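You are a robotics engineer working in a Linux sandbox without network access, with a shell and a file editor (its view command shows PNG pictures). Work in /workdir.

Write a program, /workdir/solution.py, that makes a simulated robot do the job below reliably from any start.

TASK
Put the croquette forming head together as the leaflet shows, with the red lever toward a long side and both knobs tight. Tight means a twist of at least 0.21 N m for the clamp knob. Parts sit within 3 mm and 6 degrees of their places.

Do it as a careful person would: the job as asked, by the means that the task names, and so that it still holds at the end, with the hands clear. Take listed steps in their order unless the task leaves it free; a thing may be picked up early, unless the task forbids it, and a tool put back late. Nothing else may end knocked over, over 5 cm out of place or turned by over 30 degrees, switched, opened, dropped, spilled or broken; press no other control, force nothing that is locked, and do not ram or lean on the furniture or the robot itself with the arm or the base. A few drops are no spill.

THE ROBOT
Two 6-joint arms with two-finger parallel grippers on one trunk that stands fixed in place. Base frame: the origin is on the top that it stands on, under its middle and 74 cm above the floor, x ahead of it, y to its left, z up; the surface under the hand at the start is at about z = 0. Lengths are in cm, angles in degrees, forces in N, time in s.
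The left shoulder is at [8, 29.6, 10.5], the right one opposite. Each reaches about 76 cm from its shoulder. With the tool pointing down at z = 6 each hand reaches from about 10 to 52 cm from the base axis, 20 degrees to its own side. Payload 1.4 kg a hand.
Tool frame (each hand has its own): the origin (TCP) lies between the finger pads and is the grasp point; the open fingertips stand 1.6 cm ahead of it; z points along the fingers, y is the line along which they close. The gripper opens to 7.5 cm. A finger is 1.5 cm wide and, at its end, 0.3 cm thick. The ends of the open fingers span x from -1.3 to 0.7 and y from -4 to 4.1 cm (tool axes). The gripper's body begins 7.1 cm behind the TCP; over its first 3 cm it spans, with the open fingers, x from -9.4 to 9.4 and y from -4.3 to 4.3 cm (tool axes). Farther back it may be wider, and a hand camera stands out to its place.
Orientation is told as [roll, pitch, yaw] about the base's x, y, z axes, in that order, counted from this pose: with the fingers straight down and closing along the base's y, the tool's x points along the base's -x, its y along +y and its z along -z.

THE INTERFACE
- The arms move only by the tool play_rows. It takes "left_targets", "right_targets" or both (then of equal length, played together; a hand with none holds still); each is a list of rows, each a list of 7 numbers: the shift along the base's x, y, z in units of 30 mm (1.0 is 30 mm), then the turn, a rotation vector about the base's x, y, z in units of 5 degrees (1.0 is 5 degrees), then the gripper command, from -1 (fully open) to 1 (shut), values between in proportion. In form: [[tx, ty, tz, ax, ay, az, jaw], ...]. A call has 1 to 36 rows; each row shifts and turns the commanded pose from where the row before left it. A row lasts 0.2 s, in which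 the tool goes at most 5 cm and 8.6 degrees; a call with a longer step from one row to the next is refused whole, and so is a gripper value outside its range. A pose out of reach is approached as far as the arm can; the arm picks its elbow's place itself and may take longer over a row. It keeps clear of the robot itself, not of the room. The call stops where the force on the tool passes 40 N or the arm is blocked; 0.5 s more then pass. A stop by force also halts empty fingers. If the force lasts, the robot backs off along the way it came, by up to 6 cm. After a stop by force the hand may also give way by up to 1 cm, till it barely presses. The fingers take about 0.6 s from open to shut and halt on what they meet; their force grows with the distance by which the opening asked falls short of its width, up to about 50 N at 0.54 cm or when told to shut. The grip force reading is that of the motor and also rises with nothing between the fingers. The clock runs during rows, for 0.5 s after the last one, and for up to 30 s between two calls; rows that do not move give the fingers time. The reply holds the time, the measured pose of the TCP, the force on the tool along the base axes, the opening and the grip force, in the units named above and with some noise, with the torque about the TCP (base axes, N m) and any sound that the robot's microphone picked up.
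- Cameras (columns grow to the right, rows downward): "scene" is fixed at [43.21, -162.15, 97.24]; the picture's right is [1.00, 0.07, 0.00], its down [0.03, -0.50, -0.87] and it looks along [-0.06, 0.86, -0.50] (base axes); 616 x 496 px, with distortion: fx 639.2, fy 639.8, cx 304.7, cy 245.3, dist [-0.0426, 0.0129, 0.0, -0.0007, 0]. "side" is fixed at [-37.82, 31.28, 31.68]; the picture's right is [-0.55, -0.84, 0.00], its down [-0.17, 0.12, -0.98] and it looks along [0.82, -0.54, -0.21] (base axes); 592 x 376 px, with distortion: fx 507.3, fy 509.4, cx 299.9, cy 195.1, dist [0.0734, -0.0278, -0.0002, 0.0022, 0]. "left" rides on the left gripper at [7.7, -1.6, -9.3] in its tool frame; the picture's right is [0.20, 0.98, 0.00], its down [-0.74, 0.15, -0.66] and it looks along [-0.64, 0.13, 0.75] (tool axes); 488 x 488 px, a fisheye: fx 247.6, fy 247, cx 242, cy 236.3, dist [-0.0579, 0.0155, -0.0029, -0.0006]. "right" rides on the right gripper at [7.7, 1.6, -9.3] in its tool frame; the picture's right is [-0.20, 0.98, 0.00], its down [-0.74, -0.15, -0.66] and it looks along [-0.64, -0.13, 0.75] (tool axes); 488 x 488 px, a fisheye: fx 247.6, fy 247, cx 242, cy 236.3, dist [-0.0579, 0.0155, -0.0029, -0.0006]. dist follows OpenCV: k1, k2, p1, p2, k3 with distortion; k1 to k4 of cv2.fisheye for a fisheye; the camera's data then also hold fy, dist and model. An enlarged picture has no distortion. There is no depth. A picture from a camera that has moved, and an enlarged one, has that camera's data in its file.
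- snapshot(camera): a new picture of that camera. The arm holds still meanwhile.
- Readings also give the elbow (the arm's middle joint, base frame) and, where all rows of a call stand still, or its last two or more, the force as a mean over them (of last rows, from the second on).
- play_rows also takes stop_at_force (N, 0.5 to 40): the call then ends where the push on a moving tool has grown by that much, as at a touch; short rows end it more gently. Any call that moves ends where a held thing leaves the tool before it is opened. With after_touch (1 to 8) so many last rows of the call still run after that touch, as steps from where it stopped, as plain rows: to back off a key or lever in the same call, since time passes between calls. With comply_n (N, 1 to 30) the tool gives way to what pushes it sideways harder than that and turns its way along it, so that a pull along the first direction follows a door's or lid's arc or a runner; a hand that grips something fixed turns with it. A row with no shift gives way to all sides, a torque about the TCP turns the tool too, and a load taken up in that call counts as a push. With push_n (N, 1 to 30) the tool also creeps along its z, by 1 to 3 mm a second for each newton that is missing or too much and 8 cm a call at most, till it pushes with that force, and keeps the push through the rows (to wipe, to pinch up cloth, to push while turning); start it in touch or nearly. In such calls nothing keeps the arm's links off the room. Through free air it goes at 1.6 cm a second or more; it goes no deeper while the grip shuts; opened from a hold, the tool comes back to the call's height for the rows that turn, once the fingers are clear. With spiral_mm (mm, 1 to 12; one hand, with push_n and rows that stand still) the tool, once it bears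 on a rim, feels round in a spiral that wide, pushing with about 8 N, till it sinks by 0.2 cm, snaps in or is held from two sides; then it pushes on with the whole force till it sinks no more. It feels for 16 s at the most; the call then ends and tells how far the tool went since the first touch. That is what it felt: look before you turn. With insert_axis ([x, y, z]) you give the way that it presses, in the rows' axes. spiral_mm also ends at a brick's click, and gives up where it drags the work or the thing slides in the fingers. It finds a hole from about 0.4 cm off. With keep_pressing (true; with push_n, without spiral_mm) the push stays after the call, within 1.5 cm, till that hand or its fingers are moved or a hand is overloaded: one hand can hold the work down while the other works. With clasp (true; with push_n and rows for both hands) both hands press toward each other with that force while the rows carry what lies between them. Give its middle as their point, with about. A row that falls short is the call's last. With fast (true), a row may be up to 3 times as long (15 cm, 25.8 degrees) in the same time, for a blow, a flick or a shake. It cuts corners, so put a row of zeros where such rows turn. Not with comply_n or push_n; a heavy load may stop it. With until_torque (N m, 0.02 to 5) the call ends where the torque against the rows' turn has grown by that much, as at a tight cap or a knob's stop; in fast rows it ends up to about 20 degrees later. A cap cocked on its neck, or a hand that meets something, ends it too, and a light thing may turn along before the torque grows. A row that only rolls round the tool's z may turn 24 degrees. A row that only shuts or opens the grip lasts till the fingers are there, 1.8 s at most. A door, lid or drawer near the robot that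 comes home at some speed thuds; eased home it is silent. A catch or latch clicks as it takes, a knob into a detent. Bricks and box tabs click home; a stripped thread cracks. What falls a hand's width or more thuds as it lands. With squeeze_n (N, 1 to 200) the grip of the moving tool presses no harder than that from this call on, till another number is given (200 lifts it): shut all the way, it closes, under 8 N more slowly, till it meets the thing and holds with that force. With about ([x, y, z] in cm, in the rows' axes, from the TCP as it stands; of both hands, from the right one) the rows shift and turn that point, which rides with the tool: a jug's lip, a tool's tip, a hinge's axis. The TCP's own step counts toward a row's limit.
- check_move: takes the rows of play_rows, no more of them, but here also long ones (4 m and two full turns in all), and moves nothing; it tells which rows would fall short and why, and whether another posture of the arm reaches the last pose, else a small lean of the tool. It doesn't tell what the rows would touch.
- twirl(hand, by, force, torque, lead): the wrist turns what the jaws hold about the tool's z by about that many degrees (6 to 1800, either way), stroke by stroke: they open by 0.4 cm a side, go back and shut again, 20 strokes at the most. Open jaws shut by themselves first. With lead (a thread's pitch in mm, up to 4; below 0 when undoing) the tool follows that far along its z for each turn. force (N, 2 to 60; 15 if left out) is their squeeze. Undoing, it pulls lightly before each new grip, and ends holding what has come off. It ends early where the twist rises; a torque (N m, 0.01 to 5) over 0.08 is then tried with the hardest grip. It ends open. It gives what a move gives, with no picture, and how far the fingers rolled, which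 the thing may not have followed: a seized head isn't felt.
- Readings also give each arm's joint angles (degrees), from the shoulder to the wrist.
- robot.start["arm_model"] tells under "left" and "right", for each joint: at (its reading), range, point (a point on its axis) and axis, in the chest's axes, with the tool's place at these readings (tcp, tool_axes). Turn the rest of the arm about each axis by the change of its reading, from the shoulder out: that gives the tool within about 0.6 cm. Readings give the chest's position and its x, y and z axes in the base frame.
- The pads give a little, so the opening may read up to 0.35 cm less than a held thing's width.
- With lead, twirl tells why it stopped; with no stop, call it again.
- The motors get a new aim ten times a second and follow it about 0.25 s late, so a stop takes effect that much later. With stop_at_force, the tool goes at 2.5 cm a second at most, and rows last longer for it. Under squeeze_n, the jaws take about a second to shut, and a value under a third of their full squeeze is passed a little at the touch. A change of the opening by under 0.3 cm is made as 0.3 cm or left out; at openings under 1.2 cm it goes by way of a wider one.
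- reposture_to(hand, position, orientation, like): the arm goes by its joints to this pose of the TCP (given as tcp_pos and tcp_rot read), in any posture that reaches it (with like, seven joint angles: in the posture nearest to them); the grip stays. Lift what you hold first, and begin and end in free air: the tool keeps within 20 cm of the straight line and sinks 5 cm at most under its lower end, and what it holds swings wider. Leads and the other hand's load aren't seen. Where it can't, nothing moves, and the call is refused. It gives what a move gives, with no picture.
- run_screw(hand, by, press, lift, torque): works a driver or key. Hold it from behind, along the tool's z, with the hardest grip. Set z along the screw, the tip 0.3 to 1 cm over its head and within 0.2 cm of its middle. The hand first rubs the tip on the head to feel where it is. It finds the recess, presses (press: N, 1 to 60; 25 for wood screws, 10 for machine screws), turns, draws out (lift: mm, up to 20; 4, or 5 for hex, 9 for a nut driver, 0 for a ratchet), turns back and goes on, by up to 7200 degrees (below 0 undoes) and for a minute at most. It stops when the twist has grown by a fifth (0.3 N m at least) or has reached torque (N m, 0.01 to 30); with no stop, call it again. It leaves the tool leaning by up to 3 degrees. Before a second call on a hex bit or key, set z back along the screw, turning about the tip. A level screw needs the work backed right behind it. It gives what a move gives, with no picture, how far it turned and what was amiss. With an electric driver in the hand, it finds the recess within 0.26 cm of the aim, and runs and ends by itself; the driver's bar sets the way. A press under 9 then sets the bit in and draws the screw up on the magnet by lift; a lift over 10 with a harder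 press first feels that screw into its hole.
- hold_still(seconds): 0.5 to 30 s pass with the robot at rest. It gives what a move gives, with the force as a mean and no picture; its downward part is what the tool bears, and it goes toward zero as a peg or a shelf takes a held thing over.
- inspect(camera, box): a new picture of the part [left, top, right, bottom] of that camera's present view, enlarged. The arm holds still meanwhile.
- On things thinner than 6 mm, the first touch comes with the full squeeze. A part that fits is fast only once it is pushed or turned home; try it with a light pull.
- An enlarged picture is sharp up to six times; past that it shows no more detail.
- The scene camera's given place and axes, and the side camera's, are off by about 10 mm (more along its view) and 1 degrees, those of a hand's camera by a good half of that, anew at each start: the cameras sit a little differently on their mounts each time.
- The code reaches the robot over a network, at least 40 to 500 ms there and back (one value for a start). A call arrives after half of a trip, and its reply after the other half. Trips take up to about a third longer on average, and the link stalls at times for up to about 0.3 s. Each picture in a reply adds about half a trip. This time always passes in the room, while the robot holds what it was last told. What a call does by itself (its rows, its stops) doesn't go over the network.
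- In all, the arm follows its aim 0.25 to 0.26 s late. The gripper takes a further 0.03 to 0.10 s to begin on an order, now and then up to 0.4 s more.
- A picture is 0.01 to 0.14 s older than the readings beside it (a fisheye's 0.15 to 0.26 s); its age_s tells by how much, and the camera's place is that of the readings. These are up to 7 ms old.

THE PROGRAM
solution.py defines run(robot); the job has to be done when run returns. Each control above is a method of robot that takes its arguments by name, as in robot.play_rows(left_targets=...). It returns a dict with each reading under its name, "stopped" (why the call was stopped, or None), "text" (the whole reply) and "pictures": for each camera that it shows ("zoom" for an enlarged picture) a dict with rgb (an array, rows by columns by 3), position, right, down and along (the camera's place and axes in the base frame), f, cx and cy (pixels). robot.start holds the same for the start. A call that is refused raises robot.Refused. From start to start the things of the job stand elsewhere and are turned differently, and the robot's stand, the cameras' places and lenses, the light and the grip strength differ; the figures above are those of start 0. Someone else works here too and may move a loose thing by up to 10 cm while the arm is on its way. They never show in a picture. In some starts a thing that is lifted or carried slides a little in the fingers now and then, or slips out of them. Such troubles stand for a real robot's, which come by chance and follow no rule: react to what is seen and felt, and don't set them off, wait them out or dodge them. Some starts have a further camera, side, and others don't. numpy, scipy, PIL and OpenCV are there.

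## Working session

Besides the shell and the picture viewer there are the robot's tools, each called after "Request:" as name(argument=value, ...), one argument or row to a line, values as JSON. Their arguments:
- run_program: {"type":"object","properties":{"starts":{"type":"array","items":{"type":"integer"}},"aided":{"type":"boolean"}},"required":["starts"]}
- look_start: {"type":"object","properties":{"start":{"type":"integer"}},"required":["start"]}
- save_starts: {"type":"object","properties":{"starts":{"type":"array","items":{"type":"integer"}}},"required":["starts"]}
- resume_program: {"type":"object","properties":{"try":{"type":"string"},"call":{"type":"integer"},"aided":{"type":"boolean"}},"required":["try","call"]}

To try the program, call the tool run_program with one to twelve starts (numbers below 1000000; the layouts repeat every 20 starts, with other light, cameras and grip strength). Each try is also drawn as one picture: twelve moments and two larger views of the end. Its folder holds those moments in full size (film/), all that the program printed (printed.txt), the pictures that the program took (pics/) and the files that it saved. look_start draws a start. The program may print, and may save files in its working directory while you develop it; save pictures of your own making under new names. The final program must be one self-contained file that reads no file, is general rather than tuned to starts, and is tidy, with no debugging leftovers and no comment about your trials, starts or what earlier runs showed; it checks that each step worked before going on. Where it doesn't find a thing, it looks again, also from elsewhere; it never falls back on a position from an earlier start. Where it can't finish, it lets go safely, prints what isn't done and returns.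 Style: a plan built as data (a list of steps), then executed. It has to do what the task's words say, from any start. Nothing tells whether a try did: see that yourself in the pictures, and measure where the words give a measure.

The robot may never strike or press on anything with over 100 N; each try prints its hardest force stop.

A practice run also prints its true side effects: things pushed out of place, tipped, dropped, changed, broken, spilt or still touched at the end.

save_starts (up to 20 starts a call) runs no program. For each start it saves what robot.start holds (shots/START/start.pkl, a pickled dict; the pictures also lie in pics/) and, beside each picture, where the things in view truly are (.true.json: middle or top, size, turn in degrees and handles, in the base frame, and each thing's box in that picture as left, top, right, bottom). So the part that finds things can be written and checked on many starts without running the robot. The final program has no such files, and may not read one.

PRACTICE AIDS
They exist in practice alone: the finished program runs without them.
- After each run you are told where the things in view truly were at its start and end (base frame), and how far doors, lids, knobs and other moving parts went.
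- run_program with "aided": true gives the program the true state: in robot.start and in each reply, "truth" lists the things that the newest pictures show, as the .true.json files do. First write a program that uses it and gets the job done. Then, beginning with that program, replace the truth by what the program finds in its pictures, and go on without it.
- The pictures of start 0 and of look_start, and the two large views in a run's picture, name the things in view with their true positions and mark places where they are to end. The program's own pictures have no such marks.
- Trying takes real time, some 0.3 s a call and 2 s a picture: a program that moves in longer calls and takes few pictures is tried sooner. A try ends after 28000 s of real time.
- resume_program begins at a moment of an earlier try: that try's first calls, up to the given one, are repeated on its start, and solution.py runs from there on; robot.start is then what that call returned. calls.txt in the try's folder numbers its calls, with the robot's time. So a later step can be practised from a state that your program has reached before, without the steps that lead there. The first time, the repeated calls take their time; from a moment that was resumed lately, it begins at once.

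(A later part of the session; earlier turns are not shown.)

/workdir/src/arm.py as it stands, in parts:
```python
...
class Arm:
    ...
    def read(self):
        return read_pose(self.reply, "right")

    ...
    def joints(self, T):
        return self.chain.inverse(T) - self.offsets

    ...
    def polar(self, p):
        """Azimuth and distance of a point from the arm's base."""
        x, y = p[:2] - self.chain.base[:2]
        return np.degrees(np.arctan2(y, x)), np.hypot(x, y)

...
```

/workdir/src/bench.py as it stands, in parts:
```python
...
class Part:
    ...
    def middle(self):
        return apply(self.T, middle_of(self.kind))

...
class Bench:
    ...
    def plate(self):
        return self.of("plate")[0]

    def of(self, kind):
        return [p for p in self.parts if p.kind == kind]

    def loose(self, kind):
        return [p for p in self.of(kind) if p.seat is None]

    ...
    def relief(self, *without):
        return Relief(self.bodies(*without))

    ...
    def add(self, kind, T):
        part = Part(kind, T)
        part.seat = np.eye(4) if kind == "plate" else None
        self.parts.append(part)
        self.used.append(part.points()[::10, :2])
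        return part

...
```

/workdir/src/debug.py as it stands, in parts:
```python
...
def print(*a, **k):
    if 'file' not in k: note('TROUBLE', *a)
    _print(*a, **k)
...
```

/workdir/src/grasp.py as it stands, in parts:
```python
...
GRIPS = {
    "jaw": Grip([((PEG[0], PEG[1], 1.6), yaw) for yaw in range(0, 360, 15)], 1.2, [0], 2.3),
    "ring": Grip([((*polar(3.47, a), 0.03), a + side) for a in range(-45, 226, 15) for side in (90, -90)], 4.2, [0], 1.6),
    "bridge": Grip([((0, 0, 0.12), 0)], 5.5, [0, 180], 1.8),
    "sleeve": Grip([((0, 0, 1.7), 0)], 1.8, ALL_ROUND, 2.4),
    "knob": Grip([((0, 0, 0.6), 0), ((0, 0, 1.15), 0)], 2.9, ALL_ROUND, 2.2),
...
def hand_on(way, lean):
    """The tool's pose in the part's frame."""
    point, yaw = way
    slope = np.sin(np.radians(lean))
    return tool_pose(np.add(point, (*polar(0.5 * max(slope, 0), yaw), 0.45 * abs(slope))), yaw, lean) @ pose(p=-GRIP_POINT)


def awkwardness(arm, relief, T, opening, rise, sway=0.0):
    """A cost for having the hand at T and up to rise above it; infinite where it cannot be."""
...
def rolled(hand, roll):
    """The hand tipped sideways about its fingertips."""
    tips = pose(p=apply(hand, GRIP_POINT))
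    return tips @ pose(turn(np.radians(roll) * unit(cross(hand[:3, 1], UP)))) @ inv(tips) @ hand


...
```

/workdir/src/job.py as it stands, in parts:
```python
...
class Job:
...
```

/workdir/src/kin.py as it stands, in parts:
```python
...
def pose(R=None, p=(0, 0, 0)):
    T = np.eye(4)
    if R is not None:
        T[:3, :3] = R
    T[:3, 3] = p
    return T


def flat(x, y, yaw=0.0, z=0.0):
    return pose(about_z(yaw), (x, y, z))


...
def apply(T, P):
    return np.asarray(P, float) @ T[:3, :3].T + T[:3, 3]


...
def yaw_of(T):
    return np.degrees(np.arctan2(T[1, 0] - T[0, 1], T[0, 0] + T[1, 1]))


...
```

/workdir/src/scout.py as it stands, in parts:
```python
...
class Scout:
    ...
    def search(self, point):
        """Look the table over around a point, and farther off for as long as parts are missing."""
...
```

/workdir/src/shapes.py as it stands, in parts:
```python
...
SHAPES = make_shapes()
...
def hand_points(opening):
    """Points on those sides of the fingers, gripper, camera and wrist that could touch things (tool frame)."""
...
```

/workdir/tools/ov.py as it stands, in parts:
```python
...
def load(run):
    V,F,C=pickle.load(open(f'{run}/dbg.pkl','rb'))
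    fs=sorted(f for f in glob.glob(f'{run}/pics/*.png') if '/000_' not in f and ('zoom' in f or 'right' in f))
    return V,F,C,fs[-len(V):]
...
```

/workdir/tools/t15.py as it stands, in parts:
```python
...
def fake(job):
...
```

View /tmp/a.png

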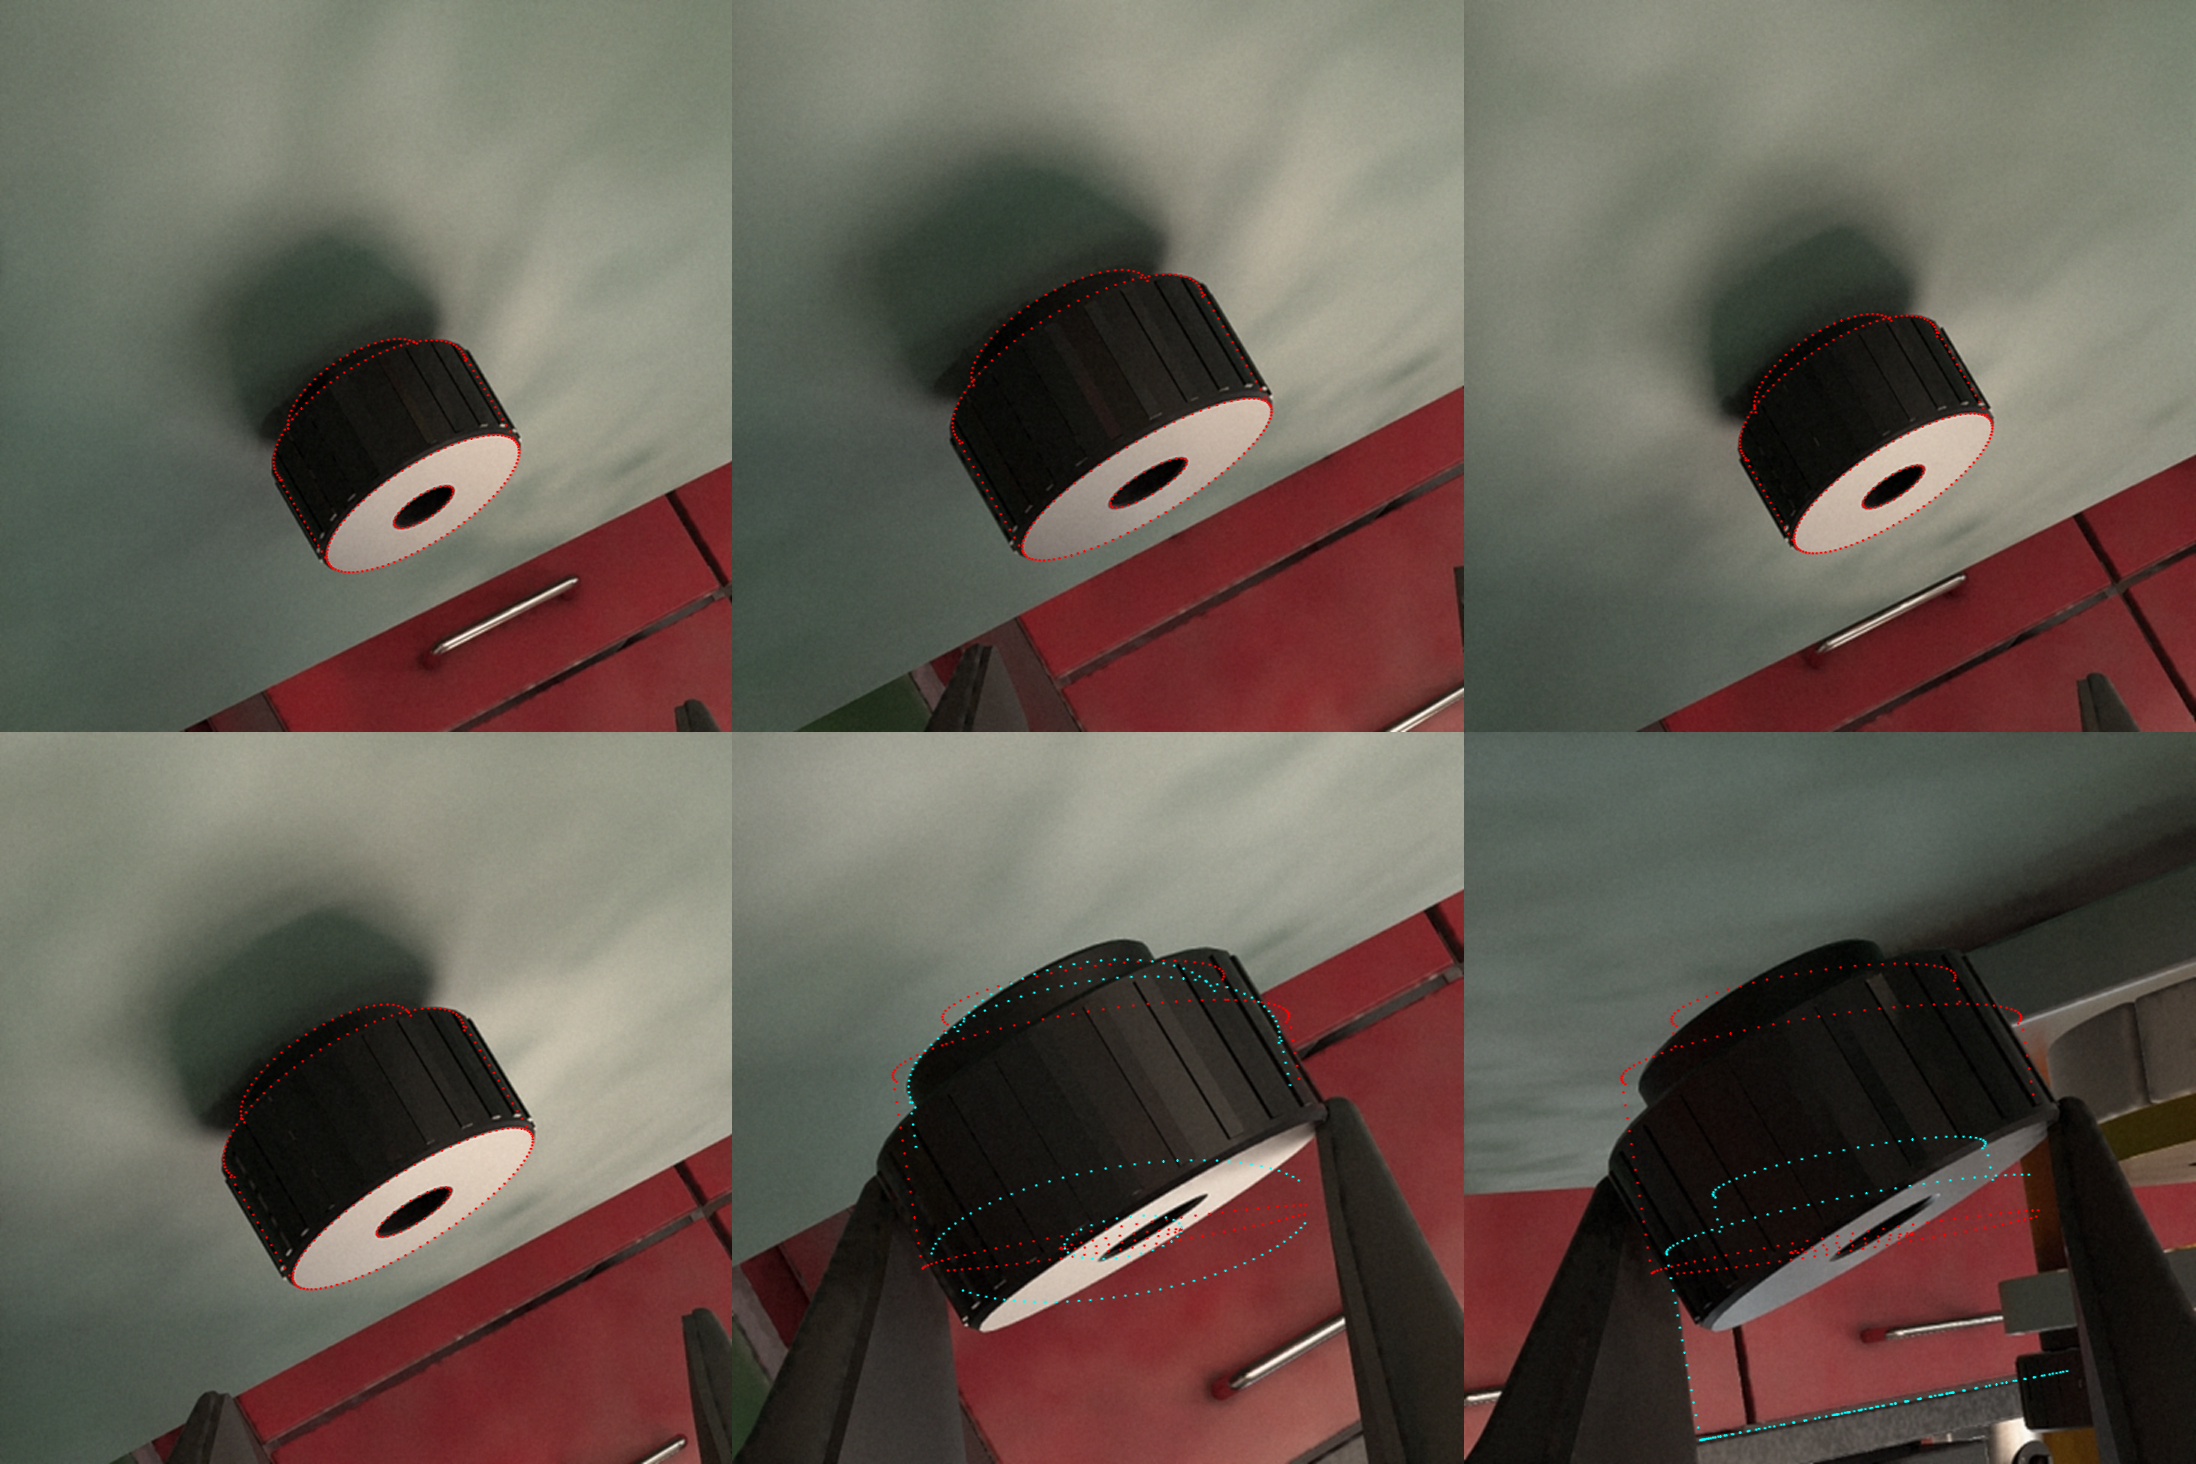

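```bash
cd /workdir; cat > /tmp/k8.py <<'E'
import sys;sys.argv=sys.argv[:1]
exec(open('/workdir/tools/t15.py').read().split("if __name__")[0])
d=pickle.load(open('runs/022_start28/state12.pkl','rb'))
job=Job(R);arm=job.arm;fake(job);b=job.bench;arm.offsets=d['offsets']
for kind,T,seat in d['parts']: b.add(kind,T).seat=seat
b.fixtures.append((SHAPES['leaflet'],d['leaflet']))
print([(p.kind,p.middle()[:2].round(1).tolist()) for p in b.parts if p.seat is None or p.kind in('plate','knob')],yaw_of(b.plate.T),apply(b.of('ring')[0].T,(0,-8.6,0)),d['leaflet'][:3,3],yaw_of(d['leaflet']))
k=b.loose('knob')[0];rel=b.relief(k);az,_=arm.polar(k.middle())
for roll in (0,8,14,22,-8,-14):
  for lean in (38,42,45,47,49,51,53):
    out=[]
    for way in GRIPS['knob'].ways:
      for a in range(-40,41,5):
        T=pose(p=k.T[:3,3])@rolled(flat(0,0,az+a)@hand_on(way,lean),roll)
        c=awkwardness(arm,rel,T,4.6,2.2,.5)
        if np.isfinite(c): out.append((round(c,1),way[0][2],a,round(np.degrees(arm.joints(T)[2]))))
    print(roll,lean,sorted(out)[:4])
E
python3 /tmp/k8.py
```

```text
[('plate', [50.9, -19.2]), ('nozzle', [51.2, -41.6]), ('knob', [56.7, -24.4]), ('knob', [74.5, -20.4]), ('tube', [20.9, -6.5])] 137.80922247324125 [ 56.697 -12.828   3.   ] [52.799  3.48   0.   ] -46.25
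0 38 []
0 42 []
0 45 []
0 47 []
0 49 []
0 51 []
0 53 []
8 38 []
8 42 []
8 45 []
8 47 []
8 49 []
8 51 []
8 53 []
14 38 []
14 42 []
14 45 []
14 47 []
14 49 []
14 51 []
14 53 []
22 38 []
22 42 []
22 45 []
22 47 [(np.float64(2.3), 1.15, -30, 34), (np.float64(2.7), 1.15, -35, 33), (np.float64(3.2), 1.15, -40, 28), (np.float64(3.3), 1.15, -25, 34)]
22 49 [(np.float64(1.3), 1.15, -30, 41), (np.float64(1.6), 1.15, -35, 39), (np.float64(1.7), 1.15, -40, 36), (np.float64(2.3), 1.15, -25, 41)]
22 51 []
22 53 []
-8 38 []
-8 42 []
-8 45 []
-8 47 []
-8 49 []
-8 51 []
-8 53 []
-14 38 []
-14 42 []
-14 45 []
-14 47 []
-14 49 []
-14 51 []
-14 53 []
```

```bash
cd /workdir; cat > /tmp/k8.py <<'E'
import sys;sys.argv=sys.argv[:1]
exec(open('/workdir/tools/t15.py').read().split("if __name__")[0])
d=pickle.load(open('runs/022_start28/state12.pkl','rb'))
job=Job(R);arm=job.arm;fake(job);b=job.bench;arm.offsets=d['offsets']
for kind,T,seat in d['parts']:
    if seat is None or kind=='plate': b.add(kind,T).seat=seat
b.fixtures.append((SHAPES['leaflet'],d['leaflet']))
k=b.loose('knob')[0];az,_=arm.polar(k.middle())
for name,rel in (('plate',b.relief(k)),('none',b.relief(k,b.plate))):
 for roll in (0,8,14):
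  for lean in (42,45,47,49,51,53):
    out=[]
    for way in GRIPS['knob'].ways:
      for a in range(-50,51,5):
        T=pose(p=k.T[:3,3])@rolled(flat(0,0,az+a)@hand_on(way,lean),roll)
        c=awkwardness(arm,rel,T,4.6,2.2,.5)
        if np.isfinite(c): out.append((round(float(c),1),way[0][2],a,round(np.degrees(arm.joints(T)[2]))))
    print(name,roll,lean,sorted(out)[:5])
T=pose(p=k.T[:3,3])@flat(0,0,az)@hand_on(GRIPS['knob'].ways[1],47);P=apply(T,hand_points(4.6));print(P[P[:,2].argsort()[:1]],P[(P[:,0]<66)][P[(P[:,0]<66)][:,2].argsort()[:3]])
E
python3 /tmp/k8.py
```

```text
plate 0 42 []
plate 0 45 []
plate 0 47 []
plate 0 49 []
plate 0 51 []
plate 0 53 []
plate 8 42 []
plate 8 45 []
plate 8 47 []
plate 8 49 []
plate 8 51 []
plate 8 53 []
plate 14 42 []
plate 14 45 []
plate 14 47 []
plate 14 49 []
plate 14 51 []
plate 14 53 []
none 0 42 []
none 0 45 []
none 0 47 []
none 0 49 []
none 0 51 [(3.5, 1.15, 0, 25), (3.8, 1.15, -5, 24), (3.8, 1.15, 5, 24)]
none 0 53 []
none 8 42 []
none 8 45 []
none 8 47 []
none 8 49 []
none 8 51 [(2.4, 1.15, -10, 30), (2.6, 1.15, -15, 29), (2.6, 1.15, -5, 29), (3.4, 1.15, 0, 26), (3.6, 1.15, -20, 25)]
none 8 53 []
none 14 42 []
none 14 45 []
none 14 47 []
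none 14 49 [(3.3, 1.15, -20, 26), (3.3, 1.15, -15, 26)]
none 14 51 []
none 14 53 []
[[ 74.119 -18.139   1.04 ]] [[ 60.464 -19.277   1.765]
 [ 60.362 -18.55    1.765]
 [ 60.362 -18.55    1.765]]
```

```bash
cd /workdir/runs; python3 - <<'E'
import glob,re
for f in sorted(glob.glob('0[12]*/log.txt')):
    L=open(f).read().split('\n')
    for i,l in enumerate(L):
        m=re.search(r'pick (ring|bridge) ',l)
        if m:
            out=[]
            for k in L[i+1:]:
                if ' STEP ' in k: break
                if 'picked' in k: out.append(k[k.index('picked'):][:75])
                if ' lower ' in k: out.append('lo '+re.split(r'[\[\]]',k)[1].split()[2])
                if 'SLID' in k: out.append('SLID')
                if 'TROUBLE' in k: out.append(k[k.index('TROUBLE')+8:][-60:])
            print(f[:12],m.group(1),l[l.index('lean'):] if 'lean' in l else '',' | '.join(out)[:170])
E
```

```text
014_start0/l ring lean 26 lo -0.37
014_start8/l ring lean 38 lo -0.1 | picked w 1.75 hold vs plan [-0.44 -0.18 -0.5  -3.82  2.13  2.31] | lo 0.35 | lo -0.09
014_start8/l ring lean 26 lo -0.09
014_start8/l ring lean 0 lo -0.09
015_start0/l ring lean 7 lo 0.07 | picked w 4.18 hold vs plan [ 0.    0.02 -0.09  0.52 -0.34  0.87]
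015_start15/ ring lean 14 lo 0.15 | picked w 4.20 hold vs plan [ 0.04  0.03 -0.17 -0.02 -0.11 -1.02]
015_start4/l ring lean 20 lo 0.13 | picked w 4.20 hold vs plan [ 0.05  0.04 -0.15  0.05  0.46 -0.9 ]
016_start0/l bridge lean 7 lo 0.07 | picked w 5.55 hold vs plan [ 0.03 -0.02 -0.02  0.41  0.08  0.23]
016_start13/ bridge lean 0 lo 0.05 | picked w 5.55 hold vs plan [ 0.02 -0.01 -0.03  0.33  0.2  -0.2 ]
016_start17/ bridge lean 0 lo -0.08 | picked w 5.53 hold vs plan [ 0.08 -0.03  0.09 -0.33 -0.18 -0.03]
016_start3/l bridge lean 7 lo -0.06 | picked w 5.55 hold vs plan [ 0.05 -0.02  0.04 -0.01  0.03  0.13]
016_start4/l bridge lean 0 lo 0.02 | picked w 5.52 hold vs plan [-0.1   0.01 -0.    0.04  0.35 -0.19]
016_start5/l bridge lean 0 lo 0.04 | picked w 5.55 hold vs plan [-0.08 -0.01  0.01  0.65  0.22  0.2 ]
017_start0/l bridge lean 7 lo 0.04 | picked w 5.55 hold vs plan [ 0.02 -0.02 -0.01  0.17  0.26  0.19]
017_start17/ bridge lean 0 lo -0.03 | picked w 5.53 hold vs plan [ 0.05 -0.02  0.07 -0.25  0.23  0.15]
017_start18/ bridge lean 0 lo -0.03 | picked w 5.53 hold vs plan [ 0.04 -0.03  0.03 -0.5  -0.14  0.07]
017_start3/l bridge lean 7 lo 0.04 | picked w 5.55 hold vs plan [-0.08 -0.02  0.06  0.06  0.32  0.24]
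017_start4/l bridge lean 0 lo 0.07 | picked w 5.52 hold vs plan [ 0.    0.01 -0.07  0.07 -0.05 -0.05]
020_start20/ ring lean 14 lo 0.06 | picked w 4.21 hold vs plan [-0.04 -0.01 -0.06 -0.36  0.68 -1.32]
020_start20/ bridge lean 7 lo 0.02 | picked w 5.54 hold vs plan [ 0.04 -0.03  0.03  0.45 -0.    0.07]
020_start21/ ring lean 14 lo 0.04 | picked w 4.20 hold vs plan [-0.06 -0.03 -0.1  -0.46  1.1  -1.45]
020_start21/ bridge lean 7 lo 0.03 | picked w 5.52 hold vs plan [-0.02 -0.01  0.02 -0.18  0.39  0.01]
020_start22/ ring lean 14 lo 0.08 | picked w 4.14 hold vs plan [-0.   -0.09 -0.1  -0.02 -0.17  2.17]
020_start22/ bridge lean 0 lo -0.03 | picked w 5.54 hold vs plan [ 0.07  0.    0.07 -0.25 -0.08  0.49]
020_start23/ ring lean 14 lo 0.04 | picked w 4.22 hold vs plan [ 0.07  0.01 -0.1   0.09 -0.39  1.52]
020_start23/ bridge lean 7 lo 0.03 | picked w 5.55 hold vs plan [ 0.05 -0.04 -0.04 -1.33 -0.05  0.07]
020_start24/ ring lean 26 drive ring over the pegs: something has been moved
020_start25/ ring lean 14 lo 0.04 | picked w 4.21 hold vs plan [-0.05 -0.03 -0.08  0.03  0.3  -1.46]
020_start25/ bridge lean 0 lo 0.01 | picked w 5.54 hold vs plan [ 0.07 -0.02 -0.01  0.31 -0.24  0.08]
020_start26/ ring lean 14 lo 0.08 | picked w 4.14 hold vs plan [-0.08  0.07 -0.08  0.47  0.3  -0.43]
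020_start26/ bridge lean 0 lo 0.03 | picked w 5.55 hold vs plan [-0.    0.    0.01 -0.05 -0.01 -0.04]
020_start27/ ring lean 26 after the stop); the commanded pose is now the measured one)
020_start31/ ring lean 7 lo 0.05 | picked w 4.20 hold vs plan [-0.03  0.   -0.06  0.33 -0.19  0.39]
020_start31/ bridge lean 0 lo 0.02 | picked w 5.54 hold vs plan [ 0.13 -0.02 -0.   -0.28 -0.03  0.19]
022_start28/ ring lean 26 lo 0.12 | g left the tool; the commanded pose is now the measured one)
022_start28/ ring lean 20 lo 0.11 | picked w 4.17 hold vs plan [-0.09 -0.04 -0.09 -0.12  0.09 -0.99]
022_start28/ bridge lean 20 lo 0.04 | picked w 5.55 hold vs plan [ 0.04  0.01 -0.07  0.22  0.23  0.01]
022_start29/ ring lean 14 lo 0.08 | picked w 4.18 hold vs plan [-0.02 -0.04 -0.07 -0.19 -0.02 -0.92]
022_start29/ bridge lean 7 lo 0.03 | picked w 5.54 hold vs plan [ 0.01 -0.02 -0.03  0.15  0.1   0.14]
022_start30/ ring lean 20 lo 0.1 | picked w 4.18 hold vs plan [-0.04 -0.06 -0.09 -0.08  0.06 -1.18]
022_start30/ bridge lean 0 lo -0.04 | picked w 5.53 hold vs plan [ 0.02 -0.01  0.07  0.34 -0.01  0.02]
022_start37/ ring lean 26 lo 0.12 | picked w 3.99 hold vs plan [-0.03 -0.08 -0.45  1.82  2.22  0.06]
022_start37/ bridge lean 14 lo -0.01 | picked w 5.53 hold vs plan [-0.03 -0.01  0.01  0.27  0.03  0.09] | bridge on the studs: the base plate is not where it was
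022_start37/ bridge lean 0 lo -0.04 | picked w 5.53 hold vs plan [ 0.11 -0.    0.07 -0.03 -0.11 -0.2 ]
022_start43/ ring lean 14 lo 0.08 | picked w 4.17 hold vs plan [ 0.08  0.01 -0.19 -0.12 -0.25  1.88]
022_start43/ bridge lean 7 lo -0.09 | picked w 5.54 hold vs plan [ 0.05 -0.02  0.08  0.02 -0.24 -0.12]
022_start44/ ring lean 26 lo 0.13 | SLID | picked w 4.07 hold vs plan [ 0.13  0.1  -0.57  4.99  1.2   1.25] | g left the tool; the commanded pose is now the measured one)
022_start44/ ring lean 14 lo 0.09 | picked w 4.21 hold vs plan [-0.08  0.01 -0.07 -0.01 -0.03 -1.43]
022_start44/ bridge lean 0 lo 0.03 | picked w 5.52 hold vs plan [-0.01 -0.   -0.04  0.12  0.32  0.32]
022_start45/ ring lean 14 lo 0.05 | picked w 4.20 hold vs plan [-0.02 -0.03 -0.07  0.2  -0.16 -0.59]
022_start45/ bridge lean 0 lo -0.04 | picked w 5.54 hold vs plan [ 0.07 -0.01  0.06  0.    0.1  -0.06]
022_start47/ ring lean 26 lo 0.16 | picked w 4.00 hold vs plan [-0.08 -0.09 -0.42 -1.78 -2.19  1.89]
022_start47/ bridge lean 0 lo -0.03 | picked w 5.54 hold vs plan [ 0.03 -0.03  0.07 -0.68 -0.34 -0.14]
```

```bash
cd /workdir/runs; grep -n -A14 "pick knob" 018_start8/log.txt | cut -c1-200 | head -50; grep -h -E "pick (jaw|sleeve|knob|nozzle|tube)" 0[12]*/log.txt | awk '{print $4, $NF}' | sort | uniq -c | awk '{printf "%s:%s x%s  ", $2,$3,$1}'; echo; grep -h -B12 "picked" 02*/log.txt | python3 -c "
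import sys,re,collections
import numpy as np
D=collections.defaultdict(list);k=None
import glob
for f in glob.glob('02*/log.txt'):
  for l in open(f):
    m=re.search(r'pick (\w+) .*lean (\d+)',l)
    if m:k=(m.group(1),int(m.group(2)))
    if 'picked' in l: D[k].append([float(l.split()[4])]+[float(x) for x in re.split(r'[\[\]]',l)[1].split()])
np.set_printoptions(precision=2,suppress=True,linewidth=200)
for k in sorted(D): a=np.array(D[k]);print(k,len(a),'w',a[:,0].min(),a[:,0].max(),'max',np.abs(a[:,1:]).max(0))
"
```

```text
jaw:0 x106  jaw:12 x1  jaw:14 x12  jaw:20 x13  jaw:24 x1  jaw:26 x4  jaw:32 x2  jaw:7 x41  knob:0 x3  knob:14 x9  knob:20 x17  knob:26 x9  knob:38 x1  knob:53 x2  knob:7 x15  nozzle:0 x3  nozzle:14 x2  nozzle:24 x1  nozzle:26 x4  nozzle:38 x2  nozzle:42 x3  nozzle:45 x1  nozzle:7 x12  sleeve:0 x8  sleeve:14 x20  sleeve:20 x1  sleeve:26 x7  sleeve:7 x24  tube:14 x7  tube:20 x4  tube:26 x4  tube:42 x1  tube:43 x1  tube:47 x1  tube:7 x3  
('bridge', 0) 9 w 5.52 5.55 max [0.13 0.03 0.07 0.68 0.34 0.49]
('bridge', 7) 5 w 5.52 5.55 max [0.05 0.04 0.08 1.33 0.39 0.14]
('bridge', 14) 1 w 5.53 5.53 max [0.03 0.01 0.01 0.27 0.03 0.09]
('bridge', 20) 1 w 5.55 5.55 max [0.04 0.01 0.07 0.22 0.23 0.01]
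('jaw', 0) 64 w 1.03 1.06 max [0.14 0.14 0.17 1.83 2.86 1.6 ]
('jaw', 7) 24 w 1.03 1.07 max [0.16 0.17 0.21 0.8  0.72 2.77]
('jaw', 14) 10 w 1.04 1.07 max [0.13 0.13 0.15 1.73 0.85 0.84]
('jaw', 20) 11 w 1.04 1.06 max [0.09 0.2  0.12 0.62 0.89 1.8 ]
('jaw', 26) 3 w 1.05 1.05 max [0.1  0.15 0.07 0.74 0.36 2.48]
('jaw', 32) 2 w 1.05 1.06 max [0.1  0.06 0.11 0.45 0.61 0.81]
('knob', 0) 1 w 2.88 2.88 max [0.02 0.   0.01 0.53 0.37 0.04]
('knob', 7) 10 w 2.79 2.89 max [0.12 0.1  0.32 1.48 1.26 0.92]
('knob', 14) 7 w 2.83 2.86 max [0.17 0.14 0.26 0.54 0.92 1.03]
('knob', 20) 13 w 2.81 2.89 max [0.19 0.13 0.6  0.59 1.32 1.84]
('knob', 26) 5 w 2.79 2.89 max [0.16 0.14 0.15 1.23 1.02 0.74]
('knob', 38) 1 w 2.81 2.81 max [0.   0.01 0.06 0.03 0.21 0.43]
('nozzle', 0) 2 w 3.79 3.87 max [0.07 0.01 0.14 1.45 1.02 0.31]
('nozzle', 7) 8 w 3.83 3.9 max [0.1  0.06 0.46 0.51 0.75 0.3 ]
('nozzle', 14) 1 w 3.87 3.87 max [0.05 0.01 0.15 0.22 1.16 0.08]
('nozzle', 26) 3 w 3.84 3.84 max [0.12 0.04 0.05 0.1  0.65 0.17]
('nozzle', 38) 1 w 3.85 3.85 max [0.13 0.   0.08 0.34 0.3  0.21]
('nozzle', 42) 3 w 3.87 3.9 max [0.03 0.07 0.22 0.48 0.52 0.43]
('nozzle', 45) 1 w 3.89 3.89 max [0.01 0.07 0.02 0.21 1.15 0.48]
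('ring', 7) 1 w 4.2 4.2 max [0.03 0.   0.06 0.33 0.19 0.39]
('ring', 14) 10 w 4.14 4.22 max [0.08 0.09 0.19 0.47 1.1  2.17]
('ring', 20) 2 w 4.17 4.18 max [0.09 0.06 0.09 0.12 0.09 1.18]
('ring', 26) 3 w 3.99 4.07 max [0.13 0.1  0.57 4.99 2.22 1.89]
('sleeve', 0) 3 w 1.63 1.67 max [0.14 0.09 0.12 1.46 0.96 0.21]
('sleeve', 7) 11 w 1.62 1.68 max [0.13 0.09 0.27 0.39 0.57 0.45]
('sleeve', 14) 12 w 1.61 1.68 max [0.14 0.04 0.24 0.84 1.98 0.4 ]
('sleeve', 20) 1 w 1.66 1.66 max [0.06 0.03 0.46 0.06 0.04 0.08]
('sleeve', 26) 3 w 1.62 1.68 max [0.14 0.08 0.37 0.18 0.64 0.57]
('tube', 7) 2 w 2.27 2.27 max [0.03 0.03 0.08 0.36 1.3  0.42]
('tube', 14) 5 w 2.24 2.3 max [0.07 0.11 0.11 1.39 0.62 0.65]
('tube', 20) 3 w 2.23 2.28 max [0.03 0.07 0.14 1.24 0.7  1.41]
('tube', 26) 4 w 2.24 2.3 max [0.09 0.06 0.2  0.41 0.23 0.85]
('tube', 42) 1 w 2.26 2.26 max [0.01 0.01 0.12 0.08 0.   0.07]
```

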